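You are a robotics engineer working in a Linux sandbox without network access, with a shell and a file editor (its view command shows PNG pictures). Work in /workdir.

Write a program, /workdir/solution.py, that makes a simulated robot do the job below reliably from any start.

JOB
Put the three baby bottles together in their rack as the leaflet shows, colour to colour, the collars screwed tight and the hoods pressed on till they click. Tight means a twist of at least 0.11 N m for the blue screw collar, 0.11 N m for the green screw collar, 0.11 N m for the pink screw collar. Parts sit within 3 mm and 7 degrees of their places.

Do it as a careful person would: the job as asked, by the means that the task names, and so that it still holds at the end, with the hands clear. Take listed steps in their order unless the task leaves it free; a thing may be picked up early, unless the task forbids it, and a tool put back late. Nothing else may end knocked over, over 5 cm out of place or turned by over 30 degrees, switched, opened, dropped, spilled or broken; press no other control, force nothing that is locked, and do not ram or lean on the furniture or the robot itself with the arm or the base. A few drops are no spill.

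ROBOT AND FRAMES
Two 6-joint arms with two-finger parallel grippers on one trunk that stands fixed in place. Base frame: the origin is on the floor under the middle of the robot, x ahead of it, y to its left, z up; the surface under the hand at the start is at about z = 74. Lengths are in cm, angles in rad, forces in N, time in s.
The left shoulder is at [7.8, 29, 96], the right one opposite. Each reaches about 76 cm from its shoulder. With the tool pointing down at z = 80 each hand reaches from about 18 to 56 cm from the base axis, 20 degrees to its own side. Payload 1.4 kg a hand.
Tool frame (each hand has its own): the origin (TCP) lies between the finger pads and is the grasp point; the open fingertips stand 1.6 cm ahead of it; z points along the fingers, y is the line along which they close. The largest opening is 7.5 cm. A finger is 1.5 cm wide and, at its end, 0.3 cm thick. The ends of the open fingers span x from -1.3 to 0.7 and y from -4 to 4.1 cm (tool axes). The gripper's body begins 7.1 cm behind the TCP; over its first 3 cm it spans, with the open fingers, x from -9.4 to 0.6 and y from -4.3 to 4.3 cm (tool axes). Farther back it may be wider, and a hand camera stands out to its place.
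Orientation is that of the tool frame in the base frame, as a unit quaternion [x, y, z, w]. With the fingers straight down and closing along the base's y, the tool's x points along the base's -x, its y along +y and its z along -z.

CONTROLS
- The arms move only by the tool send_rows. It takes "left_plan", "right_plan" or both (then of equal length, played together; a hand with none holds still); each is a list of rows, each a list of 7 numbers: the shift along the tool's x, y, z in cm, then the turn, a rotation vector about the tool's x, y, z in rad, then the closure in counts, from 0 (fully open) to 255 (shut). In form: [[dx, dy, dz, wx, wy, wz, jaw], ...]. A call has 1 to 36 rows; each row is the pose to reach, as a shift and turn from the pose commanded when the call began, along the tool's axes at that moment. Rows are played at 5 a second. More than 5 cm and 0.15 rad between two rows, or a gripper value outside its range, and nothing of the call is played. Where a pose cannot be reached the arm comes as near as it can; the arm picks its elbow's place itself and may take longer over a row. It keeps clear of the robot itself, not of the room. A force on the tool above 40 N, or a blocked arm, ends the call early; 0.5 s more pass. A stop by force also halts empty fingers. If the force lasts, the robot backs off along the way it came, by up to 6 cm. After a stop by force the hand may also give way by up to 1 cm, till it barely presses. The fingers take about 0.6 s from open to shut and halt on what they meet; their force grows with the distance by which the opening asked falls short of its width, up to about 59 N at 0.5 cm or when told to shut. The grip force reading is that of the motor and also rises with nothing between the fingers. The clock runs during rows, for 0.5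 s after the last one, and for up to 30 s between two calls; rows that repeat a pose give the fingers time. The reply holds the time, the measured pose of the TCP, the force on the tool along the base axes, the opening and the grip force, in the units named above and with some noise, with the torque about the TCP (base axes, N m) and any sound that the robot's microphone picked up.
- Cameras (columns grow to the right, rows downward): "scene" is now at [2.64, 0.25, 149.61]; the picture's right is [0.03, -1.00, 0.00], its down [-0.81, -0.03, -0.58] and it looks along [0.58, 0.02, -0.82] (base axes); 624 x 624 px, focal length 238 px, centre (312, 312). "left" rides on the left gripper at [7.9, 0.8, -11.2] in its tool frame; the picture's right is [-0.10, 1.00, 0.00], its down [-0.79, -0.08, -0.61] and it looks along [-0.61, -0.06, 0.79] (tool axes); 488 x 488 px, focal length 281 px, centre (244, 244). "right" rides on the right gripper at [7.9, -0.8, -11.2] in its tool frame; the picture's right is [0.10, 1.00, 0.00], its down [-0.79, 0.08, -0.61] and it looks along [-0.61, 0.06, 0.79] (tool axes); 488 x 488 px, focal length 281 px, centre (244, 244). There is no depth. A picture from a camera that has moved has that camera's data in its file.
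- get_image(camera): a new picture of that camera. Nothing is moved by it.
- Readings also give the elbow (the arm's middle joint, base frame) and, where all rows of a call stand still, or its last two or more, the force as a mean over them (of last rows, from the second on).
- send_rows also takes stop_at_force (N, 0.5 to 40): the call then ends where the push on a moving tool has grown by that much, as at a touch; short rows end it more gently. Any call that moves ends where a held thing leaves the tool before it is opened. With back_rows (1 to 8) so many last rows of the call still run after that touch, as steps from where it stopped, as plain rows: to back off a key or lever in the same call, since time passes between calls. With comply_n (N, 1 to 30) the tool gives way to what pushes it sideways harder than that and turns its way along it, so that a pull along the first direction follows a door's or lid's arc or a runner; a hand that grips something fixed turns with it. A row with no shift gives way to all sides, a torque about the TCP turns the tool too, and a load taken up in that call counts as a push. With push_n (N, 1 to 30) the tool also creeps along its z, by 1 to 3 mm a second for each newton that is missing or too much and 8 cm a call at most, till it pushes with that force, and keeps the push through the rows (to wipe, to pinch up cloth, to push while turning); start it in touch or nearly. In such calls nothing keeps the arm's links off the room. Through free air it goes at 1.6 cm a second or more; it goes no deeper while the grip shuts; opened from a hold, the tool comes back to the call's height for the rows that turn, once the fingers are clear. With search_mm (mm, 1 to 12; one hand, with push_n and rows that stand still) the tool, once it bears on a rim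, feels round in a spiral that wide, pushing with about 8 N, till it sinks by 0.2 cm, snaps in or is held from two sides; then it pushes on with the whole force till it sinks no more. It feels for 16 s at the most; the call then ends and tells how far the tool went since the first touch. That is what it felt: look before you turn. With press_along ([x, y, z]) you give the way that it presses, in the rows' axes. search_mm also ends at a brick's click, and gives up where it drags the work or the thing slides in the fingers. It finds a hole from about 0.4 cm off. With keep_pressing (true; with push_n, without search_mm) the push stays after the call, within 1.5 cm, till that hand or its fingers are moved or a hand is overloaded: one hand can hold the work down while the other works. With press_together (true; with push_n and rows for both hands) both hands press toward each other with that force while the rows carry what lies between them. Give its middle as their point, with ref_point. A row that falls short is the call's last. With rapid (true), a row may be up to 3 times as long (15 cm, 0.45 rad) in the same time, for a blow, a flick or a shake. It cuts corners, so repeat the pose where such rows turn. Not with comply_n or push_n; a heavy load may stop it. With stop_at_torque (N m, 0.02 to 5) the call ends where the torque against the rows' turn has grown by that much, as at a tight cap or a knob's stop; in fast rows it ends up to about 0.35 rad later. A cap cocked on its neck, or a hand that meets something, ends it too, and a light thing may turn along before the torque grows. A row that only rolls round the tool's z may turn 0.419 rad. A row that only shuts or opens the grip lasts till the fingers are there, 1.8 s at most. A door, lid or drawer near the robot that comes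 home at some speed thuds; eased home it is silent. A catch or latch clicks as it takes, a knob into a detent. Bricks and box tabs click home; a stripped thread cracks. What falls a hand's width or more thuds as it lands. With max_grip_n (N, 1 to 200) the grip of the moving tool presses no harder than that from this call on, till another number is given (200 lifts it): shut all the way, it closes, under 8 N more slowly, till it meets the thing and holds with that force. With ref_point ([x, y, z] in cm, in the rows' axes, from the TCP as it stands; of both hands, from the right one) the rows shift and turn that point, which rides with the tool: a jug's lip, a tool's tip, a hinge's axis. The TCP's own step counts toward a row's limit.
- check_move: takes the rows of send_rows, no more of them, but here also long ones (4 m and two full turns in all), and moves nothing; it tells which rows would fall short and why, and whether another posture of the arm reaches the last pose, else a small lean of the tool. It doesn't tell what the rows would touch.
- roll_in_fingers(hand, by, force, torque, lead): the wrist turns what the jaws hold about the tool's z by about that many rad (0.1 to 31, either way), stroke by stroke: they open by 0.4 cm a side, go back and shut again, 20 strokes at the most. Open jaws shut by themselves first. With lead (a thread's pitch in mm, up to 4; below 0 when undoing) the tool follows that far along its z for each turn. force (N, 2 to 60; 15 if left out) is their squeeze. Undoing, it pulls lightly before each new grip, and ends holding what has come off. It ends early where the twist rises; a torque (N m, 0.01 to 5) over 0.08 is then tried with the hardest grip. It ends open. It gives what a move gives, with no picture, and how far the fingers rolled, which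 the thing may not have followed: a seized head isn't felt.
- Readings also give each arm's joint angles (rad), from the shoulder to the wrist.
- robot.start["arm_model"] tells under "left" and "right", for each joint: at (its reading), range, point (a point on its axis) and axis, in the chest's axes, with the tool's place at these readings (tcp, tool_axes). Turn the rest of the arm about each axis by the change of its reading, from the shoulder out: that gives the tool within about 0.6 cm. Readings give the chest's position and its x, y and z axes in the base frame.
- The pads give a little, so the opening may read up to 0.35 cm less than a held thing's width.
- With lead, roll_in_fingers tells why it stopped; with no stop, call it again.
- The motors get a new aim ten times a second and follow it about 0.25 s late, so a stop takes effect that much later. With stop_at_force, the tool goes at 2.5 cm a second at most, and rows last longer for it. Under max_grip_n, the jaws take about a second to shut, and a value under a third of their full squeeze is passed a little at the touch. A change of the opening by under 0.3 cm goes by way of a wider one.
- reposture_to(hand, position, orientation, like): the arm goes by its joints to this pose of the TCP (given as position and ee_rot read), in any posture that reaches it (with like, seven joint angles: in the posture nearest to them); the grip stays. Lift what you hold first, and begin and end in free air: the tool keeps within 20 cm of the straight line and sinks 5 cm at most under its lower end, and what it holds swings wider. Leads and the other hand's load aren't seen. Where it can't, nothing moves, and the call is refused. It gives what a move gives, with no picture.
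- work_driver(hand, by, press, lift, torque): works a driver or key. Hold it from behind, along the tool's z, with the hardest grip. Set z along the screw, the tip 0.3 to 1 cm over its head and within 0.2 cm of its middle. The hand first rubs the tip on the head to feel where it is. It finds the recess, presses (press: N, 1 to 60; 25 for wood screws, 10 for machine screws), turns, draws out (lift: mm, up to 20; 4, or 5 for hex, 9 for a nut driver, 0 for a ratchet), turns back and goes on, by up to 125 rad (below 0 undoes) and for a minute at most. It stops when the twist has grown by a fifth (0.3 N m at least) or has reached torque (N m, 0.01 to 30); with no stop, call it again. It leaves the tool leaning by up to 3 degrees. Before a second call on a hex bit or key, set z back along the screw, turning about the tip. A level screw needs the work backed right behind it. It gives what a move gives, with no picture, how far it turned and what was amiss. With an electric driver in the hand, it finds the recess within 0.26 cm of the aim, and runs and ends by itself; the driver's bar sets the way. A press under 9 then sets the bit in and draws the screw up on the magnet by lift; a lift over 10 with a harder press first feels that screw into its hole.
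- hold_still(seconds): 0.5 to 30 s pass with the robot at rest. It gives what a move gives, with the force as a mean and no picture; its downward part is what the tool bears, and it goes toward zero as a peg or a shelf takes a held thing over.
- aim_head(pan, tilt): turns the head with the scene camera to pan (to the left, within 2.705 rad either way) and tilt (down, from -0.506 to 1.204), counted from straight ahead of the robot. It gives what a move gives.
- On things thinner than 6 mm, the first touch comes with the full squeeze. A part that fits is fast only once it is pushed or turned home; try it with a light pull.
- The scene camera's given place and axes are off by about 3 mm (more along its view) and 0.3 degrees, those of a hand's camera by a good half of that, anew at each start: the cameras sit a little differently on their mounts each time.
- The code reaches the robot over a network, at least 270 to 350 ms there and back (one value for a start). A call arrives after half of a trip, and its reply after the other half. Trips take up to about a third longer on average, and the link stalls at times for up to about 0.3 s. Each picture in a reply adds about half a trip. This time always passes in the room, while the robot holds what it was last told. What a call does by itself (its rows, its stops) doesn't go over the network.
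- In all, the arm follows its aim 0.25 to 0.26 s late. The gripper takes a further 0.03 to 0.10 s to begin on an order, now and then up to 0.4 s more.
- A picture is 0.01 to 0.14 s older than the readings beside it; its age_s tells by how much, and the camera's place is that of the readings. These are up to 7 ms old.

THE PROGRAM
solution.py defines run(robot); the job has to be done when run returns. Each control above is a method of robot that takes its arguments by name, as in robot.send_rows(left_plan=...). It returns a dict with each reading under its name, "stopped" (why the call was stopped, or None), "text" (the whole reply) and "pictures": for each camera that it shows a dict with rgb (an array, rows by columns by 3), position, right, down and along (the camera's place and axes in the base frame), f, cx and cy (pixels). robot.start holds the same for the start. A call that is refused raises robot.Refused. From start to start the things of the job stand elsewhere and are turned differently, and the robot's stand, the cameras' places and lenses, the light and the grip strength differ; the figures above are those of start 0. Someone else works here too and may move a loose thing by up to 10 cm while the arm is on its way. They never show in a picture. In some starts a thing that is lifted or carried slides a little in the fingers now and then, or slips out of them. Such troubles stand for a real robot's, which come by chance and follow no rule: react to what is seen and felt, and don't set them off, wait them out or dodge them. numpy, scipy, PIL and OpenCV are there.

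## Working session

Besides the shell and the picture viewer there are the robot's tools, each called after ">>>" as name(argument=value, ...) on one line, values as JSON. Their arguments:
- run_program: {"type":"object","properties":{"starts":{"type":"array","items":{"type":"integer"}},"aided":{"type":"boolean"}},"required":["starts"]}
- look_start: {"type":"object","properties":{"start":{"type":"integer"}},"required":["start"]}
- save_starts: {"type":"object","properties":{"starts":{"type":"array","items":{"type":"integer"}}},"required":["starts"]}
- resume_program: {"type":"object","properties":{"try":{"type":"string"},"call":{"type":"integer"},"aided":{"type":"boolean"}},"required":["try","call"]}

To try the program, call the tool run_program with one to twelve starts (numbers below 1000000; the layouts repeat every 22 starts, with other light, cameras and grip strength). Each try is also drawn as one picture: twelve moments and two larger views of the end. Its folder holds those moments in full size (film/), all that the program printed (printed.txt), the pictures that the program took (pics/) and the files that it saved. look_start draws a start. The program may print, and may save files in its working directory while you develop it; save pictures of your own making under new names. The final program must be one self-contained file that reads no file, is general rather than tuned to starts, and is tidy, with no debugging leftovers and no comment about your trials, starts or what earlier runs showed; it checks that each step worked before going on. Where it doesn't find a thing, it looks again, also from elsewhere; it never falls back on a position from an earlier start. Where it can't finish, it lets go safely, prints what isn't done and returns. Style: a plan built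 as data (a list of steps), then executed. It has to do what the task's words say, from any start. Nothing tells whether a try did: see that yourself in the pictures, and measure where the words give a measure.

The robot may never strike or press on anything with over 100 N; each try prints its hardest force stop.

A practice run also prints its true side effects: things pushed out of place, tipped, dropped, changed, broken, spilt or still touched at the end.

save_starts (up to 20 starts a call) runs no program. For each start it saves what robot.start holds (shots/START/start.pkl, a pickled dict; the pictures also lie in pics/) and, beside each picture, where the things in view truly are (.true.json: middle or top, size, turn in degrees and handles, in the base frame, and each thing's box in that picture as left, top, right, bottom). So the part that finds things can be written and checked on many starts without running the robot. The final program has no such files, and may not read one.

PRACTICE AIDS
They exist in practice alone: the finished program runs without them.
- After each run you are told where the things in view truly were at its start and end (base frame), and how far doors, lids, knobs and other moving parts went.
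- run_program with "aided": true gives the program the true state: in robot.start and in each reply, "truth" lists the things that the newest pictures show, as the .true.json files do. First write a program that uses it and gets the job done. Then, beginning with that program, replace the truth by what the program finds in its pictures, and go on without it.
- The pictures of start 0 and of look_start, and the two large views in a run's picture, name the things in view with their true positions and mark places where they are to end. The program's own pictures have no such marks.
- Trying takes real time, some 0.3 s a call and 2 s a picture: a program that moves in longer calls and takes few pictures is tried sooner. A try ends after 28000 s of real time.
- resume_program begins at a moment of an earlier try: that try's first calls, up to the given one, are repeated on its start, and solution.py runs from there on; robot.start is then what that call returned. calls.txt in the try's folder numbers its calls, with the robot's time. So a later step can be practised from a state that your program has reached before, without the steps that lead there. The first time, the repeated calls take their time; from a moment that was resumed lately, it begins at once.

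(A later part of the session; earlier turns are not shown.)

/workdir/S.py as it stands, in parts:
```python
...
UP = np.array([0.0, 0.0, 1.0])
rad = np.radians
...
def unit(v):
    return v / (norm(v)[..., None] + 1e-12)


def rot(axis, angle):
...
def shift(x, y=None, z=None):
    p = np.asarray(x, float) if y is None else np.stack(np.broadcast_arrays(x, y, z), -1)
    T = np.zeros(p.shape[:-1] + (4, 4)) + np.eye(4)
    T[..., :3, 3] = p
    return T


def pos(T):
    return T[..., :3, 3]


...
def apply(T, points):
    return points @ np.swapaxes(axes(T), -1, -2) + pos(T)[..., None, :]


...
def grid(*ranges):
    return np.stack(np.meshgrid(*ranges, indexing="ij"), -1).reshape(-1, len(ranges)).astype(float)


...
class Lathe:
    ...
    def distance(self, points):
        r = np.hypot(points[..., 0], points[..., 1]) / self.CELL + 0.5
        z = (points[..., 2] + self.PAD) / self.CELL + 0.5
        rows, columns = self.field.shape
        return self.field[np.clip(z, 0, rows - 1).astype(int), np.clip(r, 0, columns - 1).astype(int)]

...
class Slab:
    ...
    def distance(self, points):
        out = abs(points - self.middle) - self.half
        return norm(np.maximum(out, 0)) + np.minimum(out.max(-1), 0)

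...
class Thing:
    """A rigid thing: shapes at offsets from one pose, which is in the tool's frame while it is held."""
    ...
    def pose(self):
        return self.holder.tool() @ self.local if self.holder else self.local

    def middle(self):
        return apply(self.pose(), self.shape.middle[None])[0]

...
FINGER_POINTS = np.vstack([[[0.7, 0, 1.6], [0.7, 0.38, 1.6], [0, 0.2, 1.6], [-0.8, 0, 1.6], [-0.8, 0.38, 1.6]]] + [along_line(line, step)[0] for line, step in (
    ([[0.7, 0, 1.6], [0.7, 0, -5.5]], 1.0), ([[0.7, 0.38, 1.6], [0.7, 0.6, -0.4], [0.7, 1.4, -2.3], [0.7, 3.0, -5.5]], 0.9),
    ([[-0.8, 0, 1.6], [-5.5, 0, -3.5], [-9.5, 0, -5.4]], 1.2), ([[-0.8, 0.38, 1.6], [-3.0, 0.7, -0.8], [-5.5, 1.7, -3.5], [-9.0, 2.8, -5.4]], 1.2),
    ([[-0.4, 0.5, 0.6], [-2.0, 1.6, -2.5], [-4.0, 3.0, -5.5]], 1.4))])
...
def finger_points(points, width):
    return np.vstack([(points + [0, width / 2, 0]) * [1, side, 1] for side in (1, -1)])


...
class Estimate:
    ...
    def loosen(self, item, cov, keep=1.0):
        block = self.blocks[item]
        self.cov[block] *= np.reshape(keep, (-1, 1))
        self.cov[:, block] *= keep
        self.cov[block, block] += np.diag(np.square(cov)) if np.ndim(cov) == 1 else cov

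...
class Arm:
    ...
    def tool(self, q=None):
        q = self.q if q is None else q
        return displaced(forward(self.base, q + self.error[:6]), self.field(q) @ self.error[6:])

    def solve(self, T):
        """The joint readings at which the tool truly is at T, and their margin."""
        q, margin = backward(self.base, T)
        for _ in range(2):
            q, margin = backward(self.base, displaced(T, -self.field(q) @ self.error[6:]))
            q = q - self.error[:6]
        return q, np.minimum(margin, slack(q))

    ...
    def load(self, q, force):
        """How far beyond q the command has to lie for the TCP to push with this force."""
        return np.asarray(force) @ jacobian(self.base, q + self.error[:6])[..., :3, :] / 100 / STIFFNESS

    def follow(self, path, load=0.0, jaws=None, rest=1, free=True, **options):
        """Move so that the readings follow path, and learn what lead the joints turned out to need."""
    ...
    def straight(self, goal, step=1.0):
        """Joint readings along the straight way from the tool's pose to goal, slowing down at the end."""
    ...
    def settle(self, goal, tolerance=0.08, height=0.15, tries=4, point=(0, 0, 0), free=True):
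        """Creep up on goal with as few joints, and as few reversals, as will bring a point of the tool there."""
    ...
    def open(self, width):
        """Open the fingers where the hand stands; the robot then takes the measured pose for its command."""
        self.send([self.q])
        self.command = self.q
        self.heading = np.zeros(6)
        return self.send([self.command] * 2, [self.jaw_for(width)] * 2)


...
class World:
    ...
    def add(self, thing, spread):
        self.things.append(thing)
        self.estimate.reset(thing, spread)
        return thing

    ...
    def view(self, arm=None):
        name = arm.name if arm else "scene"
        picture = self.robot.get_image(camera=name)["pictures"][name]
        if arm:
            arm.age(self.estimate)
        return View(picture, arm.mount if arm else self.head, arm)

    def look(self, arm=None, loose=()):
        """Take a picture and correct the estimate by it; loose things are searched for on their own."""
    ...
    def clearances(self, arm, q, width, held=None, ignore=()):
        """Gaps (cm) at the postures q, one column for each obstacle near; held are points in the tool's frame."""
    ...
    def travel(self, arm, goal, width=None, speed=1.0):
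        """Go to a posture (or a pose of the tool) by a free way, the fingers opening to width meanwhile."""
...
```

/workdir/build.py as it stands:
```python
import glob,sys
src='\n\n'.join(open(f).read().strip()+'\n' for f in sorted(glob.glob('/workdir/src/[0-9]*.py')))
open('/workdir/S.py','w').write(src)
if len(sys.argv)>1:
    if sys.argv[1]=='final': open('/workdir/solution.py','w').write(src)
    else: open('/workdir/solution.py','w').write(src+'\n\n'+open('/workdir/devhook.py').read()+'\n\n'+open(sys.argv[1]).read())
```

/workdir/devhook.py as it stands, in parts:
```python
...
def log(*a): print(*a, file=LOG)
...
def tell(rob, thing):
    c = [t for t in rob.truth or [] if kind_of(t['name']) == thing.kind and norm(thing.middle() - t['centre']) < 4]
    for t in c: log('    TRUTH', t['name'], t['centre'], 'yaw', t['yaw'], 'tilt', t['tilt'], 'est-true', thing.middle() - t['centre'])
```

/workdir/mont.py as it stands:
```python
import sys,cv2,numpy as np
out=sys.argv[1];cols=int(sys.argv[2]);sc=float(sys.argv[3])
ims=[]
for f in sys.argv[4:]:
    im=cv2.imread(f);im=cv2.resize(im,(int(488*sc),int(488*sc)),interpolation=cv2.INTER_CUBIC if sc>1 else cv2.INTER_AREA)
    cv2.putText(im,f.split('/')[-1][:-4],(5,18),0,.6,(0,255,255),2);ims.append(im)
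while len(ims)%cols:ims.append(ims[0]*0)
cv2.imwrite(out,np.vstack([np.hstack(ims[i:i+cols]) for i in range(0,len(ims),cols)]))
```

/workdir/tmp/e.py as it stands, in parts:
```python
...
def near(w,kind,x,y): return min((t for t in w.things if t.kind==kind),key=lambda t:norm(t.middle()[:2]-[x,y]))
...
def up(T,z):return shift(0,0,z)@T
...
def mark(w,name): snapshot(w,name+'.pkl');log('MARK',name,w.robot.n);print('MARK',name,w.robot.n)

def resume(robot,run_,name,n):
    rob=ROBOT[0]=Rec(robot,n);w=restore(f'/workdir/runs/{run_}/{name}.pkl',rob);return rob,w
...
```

```bash
cd /workdir && d=$(ls -d runs/* | tail -1); echo $d; grep -v LOOK $d/log.txt | grep -v ' 3r ' | sed 's/teat [^;]*;//' | cut -c1-200
```

```text
runs/019_start0
  #295 t=470.0 r 10r at [ 51.38 -11.12  91.52] miss [ 0.08 -0.02 -0.38] dq [  0  16 -15   7   5   2] F [-11.7  -5.6  -3.1] T [ 0.03 -0.11 -0.03] w 6.8
2.6 0.8 62 -0.014 [-0.33  1.67  0.2   0.24  0.09  0.06] [[-0.97  4.    2.18  0.75  3.93]]
2.6 0.8 66 0.134 [-0.35  1.52  0.58 -0.06 -0.01  0.01] [[-2.05  4.    3.54  0.76]]
2.6 1.1 62 0.055 [-0.35  1.58  0.38  0.15 -0.01  0.01] [[-0.85  4.    3.41  0.75]]
2.6 1.1 66 0.157 [-0.35  1.49  0.63 -0.09 -0.01  0.01] [[-1.93  4.    3.44  0.75]]
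2.6 1.3 62 0.084 [-0.35  1.55  0.45  0.11 -0.01  0.01] [[-0.75  4.    3.36  0.76]]
2.6 1.3 66 0.171 [-0.35  1.47  0.67 -0.1  -0.01  0.01] [[-1.85  4.    3.38  0.76]]
3.0 0.8 62 -0.014 [-0.33  1.66  0.2   0.24  0.09  0.06] [[-0.57  4.    2.23  0.79]]
3.0 0.8 66 0.138 [-0.35  1.51  0.58 -0.05 -0.01  0.01] [[-1.65  4.    3.53  0.8 ]]
3.0 1.1 62 0.06 [-0.35  1.57  0.39  0.15 -0.01  0.01] [[-0.45  4.    3.46  0.8 ]]
3.0 1.1 66 0.16 [-0.35  1.48  0.64 -0.08 -0.01  0.01] [[-1.53  4.    3.44  0.8 ]]
3.0 1.3 62 0.087 [-0.35  1.53  0.46  0.11 -0.01  0.01] [[-0.35  4.    3.41  0.8 ]]
3.0 1.3 66 0.174 [-0.35  1.46  0.67 -0.1  -0.01  0.01] [[-1.45  4.    3.38  0.8 ]]
3.4 0.8 62 -0.014 [-0.33  1.65  0.2   0.25  0.11  0.08] [[-0.17  4.    2.02  0.8 ]]
3.4 0.8 66 0.141 [-0.35  1.5   0.59 -0.05 -0.01  0.01] [[-1.25  4.    3.53  0.8 ]]
3.4 1.1 62 0.064 [-0.35  1.56  0.4   0.15 -0.01  0.01] [[-0.05  4.    3.53  0.8 ]]
3.4 1.1 66 0.163 [-0.35  1.47  0.65 -0.08 -0.01  0.01] [[-1.13  4.    3.44  0.8 ]]
3.4 1.3 62 0.09 [-0.35  1.52  0.47  0.12 -0.01  0.01] [[0.05 4.   3.49 0.8 ]]
3.4 1.3 66 0.176 [-0.35  1.45  0.68 -0.09 -0.01  0.01] [[-1.05  4.    3.38  0.8 ]]
choose blue hood 0.5714956126815315 lean 20.0 w 4.95 spin 345.0
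PICK blue hood
  #297 t=474.1 r 10r at [ 45.24 -40.9   82.84] miss [ 0.11  0.35 -0.52] dq [ 11  21 -14   8   7   7] F [ 6.7 -1.8 -0.7] T [-0.01  0.1  -0.11] w 6.71
  #299 t=476.7 r 4r at [ 45.35 -41.1   82.04] miss [0.19 0.17 0.16] dq [  4   1 -10   8  -3  -2] F [ 5.1 -2.5 -0.5] T [0.06 0.1  0.1 ] w 6.71
  #301 t=479.8 r 7r at [ 44.94 -41.25  77.11] miss [-0.21  0.02 -0.58] dq [ 0 16 -2 -1  1 -2] F [-0.1 -1.3  2.1] T [0.09 0.1  0.07] w 6.71
gripped 4.79 28.1
  #308 t=490.8 r 7r at [ 45.21 -41.2   81.59] miss [ 0.3  -0.01  0.12] dq [ 2  1 -6 -4  1  0] F [-0.2 -0.6 -4.4] T [-0.01 -0.09  0.05] w 4.79
    TRUTH blue teat hood [45.6, -41.2, 81.3] yaw -122.0 tilt 0 est-true [-0.12 -0.21  0.2 ]
inhand [ 0.44 -0.1   2.5 ] [-0.32 -0.01 -0.95] planned [ 0.82 -0.    2.66] [-0.34  0.   -0.94]
MARK hood0 309
PLACE blue hood
cost 0.19591468589662586
  #310 t=494.7 r 11r at [ 50.45 -11.04  94.24] miss [-0.38  0.44 -0.44] dq [  7  13  -8  13 -11  -1] F [-11.7  -4.4  -5.1] T [-0.02 -0.09 -0.09] w 4.79
  #312 t=497.3 r 4r at [ 50.63 -11.43  92.46] miss [-0.22  0.17 -0.21] dq [ 3  3  2  4 -7 -3] F [12.9  6.2  1.8] T [-0.12  0.11 -0.1 ] w 4.79
    TRUTH blue teat hood [51.4, -11.2, 92.4] yaw -78.0 tilt 2 est-true [-0.18 -0.27 -0.05]
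  #316 t=503.4 r 11r at [ 50.92 -11.44  89.49] miss [0.06 0.16 0.41] dq [ 1 -7 -3  1 -6  0] F [11.1  4.8  1. ] T [-0.01  0.09  0.08] w 4.79
    TRUTH blue teat hood [51.4, -11.2, 89.2] yaw -78.0 tilt 2 est-true [-0.07 -0.21  0.2 ]
    TR  bottle [51.2, -11.3, 79.7] 51 0; hood [51.4, -11.2, 89.2] -78 2; collar [51.2, -11.3, 84.8] -88 0;
  #318 t=506.3 r 5r at [ 50.87 -11.55  88.75] miss [0.   0.06 0.07] dq [ -1  -8  11 -11  -6  -2] F [ 1.1 -1.   3.2] T [0.04 0.11 0.06] w 4.79
    TR  bottle [51.2, -11.3, 79.7] 51 0; hood [51.3, -11.2, 88.5] -78 2; collar [51.2, -11.3, 84.8] -88 0;
  #320 t=508.9 r 4r at [ 50.9  -11.59  88.27] miss [ 0.02  0.02 -0.01] dq [-1  1 -1  0 -5 -1] F [-9.8 -5.5 -0.4] T [ 0.07 -0.06  0.12] w 4.79
    TR  bottle [51.2, -11.3, 79.7] 51 0; hood [51.4, -11.2, 88.0] -78 2; collar [51.2, -11.3, 84.8] -88 0;
MARK hood1 321
3 [ 50.86 -11.63  88.13] [-2.  -1.6  2.3] [-0.03 -0.01  0.  ] 4.79 27.9
    TR  bottle [51.2, -11.3, 79.7] 51 0; hood [51.3, -11.2, 87.9] -77 2; collar [51.2, -11.3, 84.8] -88 0;
6 [ 50.84 -11.62  88.05] [-4.7 -2.   5.1] [ 0.01 -0.06 -0.07] 4.79 28.5
    TR  bottle [51.3, -11.3, 79.7] 51 0; hood [51.4, -11.2, 87.9] -77 2; collar [51.3, -11.3, 84.8] -88 0;
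9 [ 51.03 -11.48  87.97] [-1.9 -0.6  8.1] [ 0.   -0.13 -0.06] 4.79 28.0
    TR  bottle [51.4, -11.2, 79.7] 51 2; hood [51.6, -11.0, 87.8] -77 2; collar [51.5, -11.1, 84.8] -88 2;
12 [ 50.99 -11.42  87.9 ] [-6.  -3.  11.4] [ 0.08 -0.18  0.  ] 4.79 28.3
    TR  bottle [51.4, -11.2, 79.7] 51 2; hood [51.6, -11.0, 87.8] -77 2; collar [51.5, -11.1, 84.8] -87 2;
16 [ 50.94 -11.43  87.84] [-5.9 -4.4 17. ] [ 0.1  -0.25 -0.02] 4.79 28.3
    TR  bottle [51.4, -11.2, 79.7] 51 2; hood [51.6, -11.0, 87.8] -77 2; collar [51.5, -11.1, 84.8] -87 2;
20 [ 50.9  -11.46  87.77] [-2.2 -2.2 22.3] [ 0.2  -0.33 -0.06] 4.78 27.6
    TR  bottle [51.4, -11.2, 79.7] 51 1; hood [51.6, -11.0, 87.8] -77 1; collar [51.5, -11.1, 84.8] -87 1;
24 [ 50.61 -11.54  87.37] [ 0.6 -1.2 26.2] [ 0.29 -0.4  -0.04] 4.77 26.8
    TR  bottle [51.4, -11.2, 79.7] 51 1; hood [51.5, -11.1, 87.8] -77 1; collar [51.4, -11.1, 84.8] -87 1;
    TR  bottle [51.3, -11.3, 79.7] 51 0; hood [51.4, -11.2, 87.8] -77 0; collar [51.3, -11.3, 84.8] -87 0;
```

```bash
cd /workdir && cat > truthall.py <<'EOF'
import json,glob,numpy as np,os,pickle
def layout(s):
    out={}
    for f in glob.glob(f'/workdir/shots/{s}/**/*.true.json',recursive=True):
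        d=json.load(open(f))
        for t in (d if isinstance(d,list) else d.get('things',d.get('truth'))):
            out[(t['name'],tuple(t['centre']))]=t
    return list(out.values())
EOF
python3 - <<'EOF'
import sys;sys.path.insert(0,'/workdir')
from truthall import *
for s in range(22):
    L=layout(s);row=[]
    parts=[t for t in L if any(k in t['name'] for k in('baby bottle','vent','bottle teat','collar','hood'))]
    for t in parts:
        c=np.array(t['centre']);r=min(np.hypot(c[0]-6,c[1]-y) for y in(30,-30))
        n=t['name'].split()[-1]
        if r>66.5 or r<24 or (t['tilt']>3 and n!='tube'):row.append(f"{n}({c[0]:.0f},{c[1]:.0f},{c[2]:.1f}) r={r:.1f}"+(f" t{t['tilt']}" if t['tilt'] else '')+(f" y{t['yaw']:.0f}" if t['tilt']>45 else ''))
    print(s,len(parts),'; '.join(row))
EOF
```

```text
0 16 bottle(76,30,78.9) r=70.5
1 16 teat(73,-36,76.3) r=67.5
2 16 teat(74,-45,76.3) r=70.0; hood(79,-35,76.4) r=73.2
3 16 teat(27,-31,76.8) r=21.0 t16; collar(61,-42,75.7) r=55.9 t10
4 16 teat(29,-11,76.7) r=29.9 t13
5 16 bottle(78,26,78.9) r=72.4; teat(33,-52,76.7) r=34.5 t14; teat(32,-37,76.8) r=26.5 t13; hood(53,-52,76.8) r=51.9 t12; hood(74,-54,76.4) r=72.5
6 16 tube(22,25,75.7) r=16.4 t84 y132; insert(21,36,74.9) r=16.2; tube(26,42,75.7) r=23.5 t84 y-172
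7 16 bottle(72,36,76.5) r=65.9 t90 y-85; insert(62,45,74.9) r=58.2 t180 y82; teat(69,-57,76.3) r=68.1; collar(45,-46,75.9) r=42.4 t15; collar(79,-45,75.3) r=74.3
8 16 collar(32,-18,75.8) r=28.5 t12; hood(40,-9,76.9) r=40.5 t13
9 16 bottle(77,18,78.9) r=72.0
10 16 tube(26,21,76.0) r=22.0 t79 y-65; teat(28,-33,77.1) r=22.2; bottle(29,32,79.7) r=22.6
11 16 bottle(67,19,76.5) r=61.9 t90 y-93; insert(29,35,74.9) r=23.5 t180 y169; collar(60,-46,75.9) r=55.8 t14
12 16 bottle(71,21,76.5) r=66.0 t90 y-92; teat(33,-58,76.8) r=39.0 t15; hood(64,-64,76.4) r=67.6
13 16 teat(64,-28,76.9) r=58.5 t20; teat(48,-47,76.7) r=45.2 t12; hood(66,-45,76.8) r=61.4 t10
14 16 collar(29,-52,75.7) r=31.5 t10; hood(72,-39,76.4) r=67.1
15 14 bottle(72,28,76.5) r=65.7 t90 y-99
16 16 insert(24,26,74.9) r=18.8; hood(28,-42,76.8) r=25.5 t10; hood(28,-34,77.0) r=22.0 t17
17 16 bottle(28,27,79.7) r=22.7; teat(29,-32,77.1) r=23.4; bottle(33,41,76.5) r=29.5 t90 y0
18 16 teat(36,-42,76.7) r=31.9 t12; collar(32,-28,75.9) r=26.3 t13; hood(81,-21,76.4) r=75.3
19 16 insert(69,59,74.9) r=69.1; hood(79,-39,76.4) r=73.7
20 16 teat(32,-41,76.7) r=28.4 t14; collar(66,-39,75.7) r=60.2 t10
21 16 
```

```bash
cd /workdir && cat >> tmp/x1.py <<'EOF'
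def drag(w,arm,thing,edge,by=3.,F=2.5):
    out=unit((thing.middle()-arm.base)*[1,1,0])
    tip=lambda:pos(thing.pose())+UP*thing.shape.height+out*edge
    g=grid(rad(np.arange(-30,31,5)),rad(np.arange(50,80,4)),rad(np.arange(-100,101,20)))
    turns=rot(2,np.arctan2(out[1],out[0])+g[:,0])@rot(1,np.pi-g[:,1])@rot(2,g[:,2])
    low=apply(turns,finger_points(FINGER_POINTS[:5],0.));low=low[np.arange(len(g)),low[...,2].argmin(1)]*[0,0,1]+1.6*turns[:,:3,2]*[1,1,0]
    T=shift(tip()-low)@turns;q,m=arm.solve(T);ok=np.flatnonzero(m>0.02)
    gaps=w.clearances(arm,q[ok],0.,ignore=[thing]).min(1);own=thing.distance(apply(T[ok],finger_points(FINGER_POINTS[5:],0.))).min(1)
    c=-np.minimum(m[ok],.15)*10+3*np.maximum(1.2-gaps,0)**2+10*np.maximum(.05-own,0)+.1*abs(g[ok,2]);k=ok[c.argmin()];log('drag',np.degrees(g[k]),m[k],gaps[c.argmin()],own[c.argmin()],q[k])
    goal=lambda:shift(tip()-low[k])@turns[k]
    w.travel(arm,shift(UP*3-out*4)@goal(),0.);w.estimate.loosen(thing,np.r_[.2,.2,.03,[.01]*3]);w.look(arm,[thing]);tell(w.robot,thing)
    arm.follow(arm.straight(up(goal(),1)));w.look(arm);arm.settle(up(goal(),.8),.15,.3)
    arm.follow(arm.straight(goal(),.5),free=False);w.look(arm);tell(w.robot,thing)
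    g0=goal()
    for d in(0,1,2,3):
        p=arm.straight(shift(-out*by*d/3)@g0,.5);arm.follow(p,load=arm.load(p,-F*UP),free=False);w.view(arm);tell(w.robot,thing)
    arm.follow(arm.straight(shift(UP*3-out*3)@arm.tool()));thing.local=shift(-out*by*.7)@thing.local;w.estimate.loosen(thing,np.r_[1,1,.03,[.01]*3]);w.look(arm,[thing]);tell(w.robot,thing)
EOF
cat tmp/x1.py > tmp/e.py; cat >> tmp/e.py <<'EOF'
def run(robot):
    rob,w=resume(robot,'018_start0','turn5',294);L,R=w.arms
    c=near(w,'collar',51.2,-11.4)
    R.follow(R.straight(up(R.tool(),7)));w.look(R)
    h=w.add(Thing('hood',shift(74.5,-55.2,74),'pink'),np.r_[.1,.1,.05,[.003]*3]);mark(w,'far')
    drag(w,R,h,1.2);mark(w,'d1')
    drag(w,R,h,1.2);mark(w,'d2')
EOF
python3 build.py tmp/e.py
```

```text
(no output)
```

>>> resume_program(try="018_start0", call=294, aided=true)

```text
start 0: the program ran to its end; ended at 535 s after 42 calls; force stops 0; side effects: none; picture: runs/020_start0/film.png
truly, at the start (base frame, cm): blue baby bottle middle [49.1, 46.9, 78.9], turned -101.0 degrees; vent tube middle [47.9, 34.0, 76.1], turned 148.0 degrees; vent insert middle [42.9, 20.4, 75.7], turned 146.0 degrees; bottle teat middle [45.8, -20.5, 77.1], turned -33.0 degrees; green baby bottle middle [76.5, 29.6, 78.9], turned -33.0 degrees; vent tube middle [36.0, 36.6, 76.0], turned 159.0 degrees; vent insert middle [35.5, 19.9, 75.7], turned 39.0 degrees; bottle teat middle [36.2, -40.1, 77.1], turned 78.0 degrees; pink baby bottle middle [37.7, -3.5, 78.9], turned -147.0 degrees; vent tube middle [33.4, 42.5, 75.3], turned 111.0 degrees; vent insert middle [53.8, 26.1, 75.7], turned 56.0 degrees; bottle teat middle [62.0, -7.3, 76.3], turned 125.0 degrees; blue screw collar middle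 [45.6, -51.4, 75.3], turned 6.0 degrees; blue teat hood middle [45.3, -41.1, 77.2], turned -123.0 degrees; green screw collar middle [46.6, -31.8, 76.1], turned 138.0 degrees; green teat hood middle [62.2, -35.2, 77.2], turned -79.0 degrees
truly, at the end (base frame, cm): blue baby bottle middle [49.1, 46.9, 78.9], turned -101.0 degrees; vent tube middle [47.9, 34.0, 76.1], turned 148.0 degrees; bottle teat middle [51.3, -11.2, 87.1], turned -147.0 degrees; green baby bottle middle [76.5, 29.6, 78.9], turned -33.0 degrees; vent insert middle [35.5, 19.9, 75.7], turned 39.0 degrees; bottle teat middle [36.2, -40.1, 77.1], turned 78.0 degrees; pink baby bottle middle [51.2, -11.3, 79.7], turned 51.0 degrees; vent tube middle [33.4, 42.5, 75.3], turned 111.0 degrees; vent insert middle [53.8, 26.1, 75.7], turned 56.0 degrees; bottle teat middle [62.0, -7.3, 76.3], turned 125.0 degrees; blue screw collar middle [45.6, -51.4, 75.3], turned 6.0 degrees; blue teat hood middle [45.3, -41.1, 77.2], turned -123.0 degrees; green screw collar middle [46.6, -31.8, 76.1], turned 138.0 degrees; green teat hood middle [62.2, -35.2, 77.2], turned -79.0 degrees; pink screw collar middle [51.2, -11.3, 84.8], turned -88.0 degrees; pink teat hood middle [75.2, -55.3, 76.4], turned -82.0 degrees
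MARK far 296
MARK d1 316
MARK d2 336
```

```bash
cd /workdir && d=$(ls -d runs/* | tail -1); echo $d; cat $d/log.txt | cut -c1-200; python3 mont.py tmp/a.png 3 0.4 $(ls $d/snap/*.jpg | sed -n '2,7p')
```

```text
runs/020_start0
  #295 t=470.0 r 10r at [ 51.38 -11.12  91.52] miss [ 0.08 -0.02 -0.38] dq [  0  16 -15   7   5   2] F [-11.7  -5.6  -3.1] T [ 0.03 -0.11 -0.03] w 6.8
  #296 LOOK q=0.84 n=865 r dp [-0.13 -0.09 -0.01] dw [ 0.1 -0.2 -0.1]
MARK far 296
drag [-25.  70.  40.] 0.1635273776147221 1.510041910342025 0.15 [-0.28  1.46  0.65 -0.1   0.46  0.9 ]
  #297 t=479.1 r 34r at [ 70.66 -52.69  82.  ] miss [-0.15  0.48 -1.08] dq [ 5 13 -1 12 -3  0] F [-0.1  0.   3. ] T [0.14 0.04 0.03] w 0.01
  #298 LOOK q=0.56 n=85 r dp [-0.26  0.37 -0.27] dw [0.1 0.2 0.1] pink hood:[ 0.16 -0.23  0.01]/0d s0.56
    TRUTH pink teat hood [74.5, -55.2, 76.4] yaw -82.0 tilt 0 est-true [ 0.16 -0.24  0.01]
  #299 t=482.4 r 7r at [ 75.53 -54.17  81.92] miss [0.8  0.6  0.83] dq [ 10  27 -77  32  -6   0] F [-3.5  2.1  3. ] T [-0.01 -0.14 -0.08] w 0.01
  #300 LOOK q=0.35 n=109 r dp [-0.2   0.04 -0.06] dw [-0.1 -0.   0. ]
  #301 t=484.7 r 3r at [ 75.17 -54.63  81.61] miss [0.43 0.16 0.72] dq [  4  12 -42  14   0   0] F [-3.3  1.6  1.7] T [ 0.01 -0.05 -0.08] w 0.01
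  #302 t=486.1 r 3r at [ 75.1  -54.78  81.36] miss [0.34 0.01 0.49] dq [  0  18 -48  20  -7  -2] F [-5.7  2.5  2.7] T [-0.05 -0.08  0.11] w 0.01
  #303 t=487.7 r 3r at [ 74.75 -54.77  80.19] miss [-0.02  0.04 -0.7 ] dq [  0  40 -67  41  -2  -4] F [-6.9  2.8  3.7] T [-0.05 -0.05  0.12] w 0.01
  #304 t=489.2 r 3r at [ 74.83 -54.88  81.03] miss [ 0.05 -0.06  0.18] dq [  1  25 -60  37   6   1] F [-4.2  1.6 -0.2] T [-0.05 -0.04  0.11] w 0.01
  #305 t=491.2 r 4r at [ 75.02 -54.77  81.42] miss [0.28 0.02 1.33] dq [  2 -21   7  -6   4   1] F [-8.8  3.6  1.1] T [ 0.03 -0.08 -0.08] w 0.01
  #306 LOOK q=0.15 n=104 r dp [0. 0. 0.] dw [0. 0. 0.]
    TRUTH pink teat hood [74.5, -55.2, 76.4] yaw -82.0 tilt 0 est-true [ 0.17 -0.25  0.01]
  #307 t=494.1 r 5r at [ 75.09 -54.78  80.03] miss [ 0.35  0.01 -0.05] dq [  1  42 -78  28  -4  -5] F [-2.3  0.6  5.5] T [ 0.08  0.02 -0.11] w 0.01
    TRUTH pink teat hood [74.5, -55.2, 76.4] yaw -82.0 tilt 0 est-true [ 0.17 -0.25  0.01]
  #309 t=496.7 r 5r at [ 74.45 -54.16  80.87] miss [0.65 0.28 0.78] dq [  6   1  19 -78  -1   7] F [-2.5  0.   1.2] T [-0.06 -0.12  0.12] w 0.01
    TRUTH pink teat hood [74.5, -55.2, 76.4] yaw -82.0 tilt 0 est-true [ 0.17 -0.25  0.01]
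  #311 t=499.6 r 6r at [ 73.12 -54.2   80.2 ] miss [ 0.26 -0.1   0.11] dq [ -1  10   0 -36  -1   3] F [14.3 -3.2 -3.2] T [ 0.07 -0.11  0.01] w 0.01
    TRUTH pink teat hood [74.5, -55.2, 76.4] yaw -82.0 tilt 0 est-true [ 0.17 -0.25  0.01]
  #313 t=502.1 r 5r at [ 72.46 -53.62  80.38] miss [0.54 0.13 0.29] dq [  4  14 -10 -39  -2   0] F [13.4 -4.9 -3.3] T [ 0.09 -0.07  0.08] w 0.01
    TRUTH pink teat hood [74.2, -55.1, 76.6] yaw -82.0 tilt 6 est-true [ 0.47 -0.35 -0.19]
  #315 t=505.1 r 7r at [ 69.52 -52.36  82.13] miss [-0.13  0.23 -1.26] dq [  4  21 -11  16   4   2] F [11.9 -4.3 -4.8] T [0.04 0.14 0.09] w 0.01
  #316 LOOK q=0.46 n=90 r dp [-0.03  0.   -0.06] dw [-0.1  0.1 -0. ] pink hood:[ 2.43 -0.62  0.  ]/0d s0.47
    TRUTH pink teat hood [74.7, -55.3, 76.4] yaw -82.0 tilt 0 est-true [ 0.43 -0.06  0.01]
MARK d1 316
drag [  0.  74. -40.] 0.17055960972631812 1.4722693550601775 0.1 [-0.31  1.49  0.67 -0.26  0.03 -0.67]
  #317 t=509.7 r 14r at [ 71.25 -53.31  82.45] miss [ 0.2   0.54 -0.56] dq [  8  13 -11   7   2   6] F [-9.7  4.4  3.8] T [ 0.09  0.12 -0.11] w 0.01
  #318 LOOK q=0.71 n=90 r dp [-0.03  0.08 -0.14] dw [ 0.4 -0.2  0. ] pink hood:[ 0.07 -0.15  0.01]/1d s0.72
    TRUTH pink teat hood [74.7, -55.3, 76.4] yaw -82.0 tilt 0 est-true [ 0.53 -0.18  0.02]
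  #319 t=512.8 r 7r at [ 75.17 -54.88  80.45] miss [ 0.29  0.5  -0.57] dq [  6  25 -37  20  -7   1] F [-14.2   5.2   4.5] T [ 0.02 -0.12 -0.12] w 0.01
  #320 LOOK q=0.94 n=110 r dp [ 0.06  0.04 -0.09] dw [-0.1  0.1 -0.1]
  #321 t=514.9 r 3r at [ 75.42 -55.36  81.47] miss [0.52 0.05 0.68] dq [  2  18 -50  14  -5  -3] F [ 1.9 -0.3 -2.9] T [-0.13 -0.09  0.12] w 0.01
  #322 t=516.4 r 3r at [ 75.21 -55.44  81.27] miss [ 0.32 -0.02  0.48] dq [ -1   9 -26   4  -7   0] F [ 4.3 -1.3 -4. ] T [-0.1  -0.03  0.11] w 0.01
  #323 t=517.8 r 3r at [ 75.08 -55.58  81.3 ] miss [ 0.19 -0.16  0.49] dq [  0   5 -18  -2   5   0] F [ 8.6 -2.5 -4.1] T [-0.11 -0.05  0.11] w 0.01
  #324 t=519.3 r 3r at [ 75.12 -55.37  81.17] miss [0.24 0.05 0.37] dq [  1   5 -18   5  -3  -1] F [ 9.5 -3.7 -4.1] T [-0.09 -0.09 -0.06] w 0.01
  #325 t=521.4 r 5r at [ 74.95 -55.02  80.43] miss [0.1  0.39 0.41] dq [  6 -14   7  12   4   0] F [14.  -3.2 -4.1] T [ 0.06  0.08 -0.11] w 0.01
  #326 LOOK q=0.52 n=108 r dp [-0.01 -0.01 -0.02] dw [-0.  0. -0.]
    TRUTH pink teat hood [74.7, -55.3, 76.4] yaw -82.0 tilt 0 est-true [ 0.49 -0.22  0.02]
  #327 t=524.3 r 4r at [ 75.25 -55.17  79.84] miss [ 0.39  0.23 -0.18] dq [  5  27 -29 -19   1   1] F [-12.7   4.2   8. ] T [-0.07  0.12 -0.04] w 0.01
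    TRUTH pink teat hood [74.9, -55.4, 76.6] yaw -82.0 tilt 5 est-true [ 0.29 -0.12 -0.18]
  #329 t=526.8 r 5r at [ 74.05 -54.83  79.98] miss [ 0.14  0.23 -0.03] dq [  4   4   5 -22   2   1] F [14.2 -3.7 -2.6] T [-0.09  0.13 -0.02] w 0.01
    TRUTH pink teat hood [74.7, -55.3, 76.4] yaw -82.0 tilt 0 est-true [ 0.49 -0.22  0.02]
  #331 t=529.5 r 5r at [ 73.03 -54.51  80.02] miss [0.05 0.2  0.  ] dq [  2   0  13 -25  -2   0] F [13.4 -4.6 -2.4] T [-0.05  0.06 -0.03] w 0.01
    TRUTH pink teat hood [74.7, -55.3, 76.4] yaw -82.0 tilt 1 est-true [ 0.49 -0.22  0.02]
  #333 t=531.8 r 4r at [ 72.04 -54.38  80.21] miss [ 0.   -0.01  0.19] dq [  1  -1  12 -28   5  -1] F [12.2 -3.8 -2.8] T [-0.02  0.08  0.08] w 0.01
    TRUTH pink teat hood [74.2, -55.2, 76.8] yaw -82.0 tilt 11 est-true [ 0.99 -0.32 -0.38]
  #335 t=534.8 r 7r at [ 69.16 -53.09  82.56] miss [-0.06  0.26 -0.65] dq [ 4  8 -2  8  2  0] F [10.  -4.7 -4.5] T [-0.02  0.14  0.09] w 0.01
  #336 LOOK q=0.42 n=79 r dp [-0.02  0.   -0.04] dw [ 0.   0.1 -0. ] pink hood:[ 2.37 -0.44  0.  ]/0d s0.43
    TRUTH pink teat hood [75.2, -55.3, 76.4] yaw -82.0 tilt 0 est-true [0.39 0.07 0.03]
MARK d2 336
```

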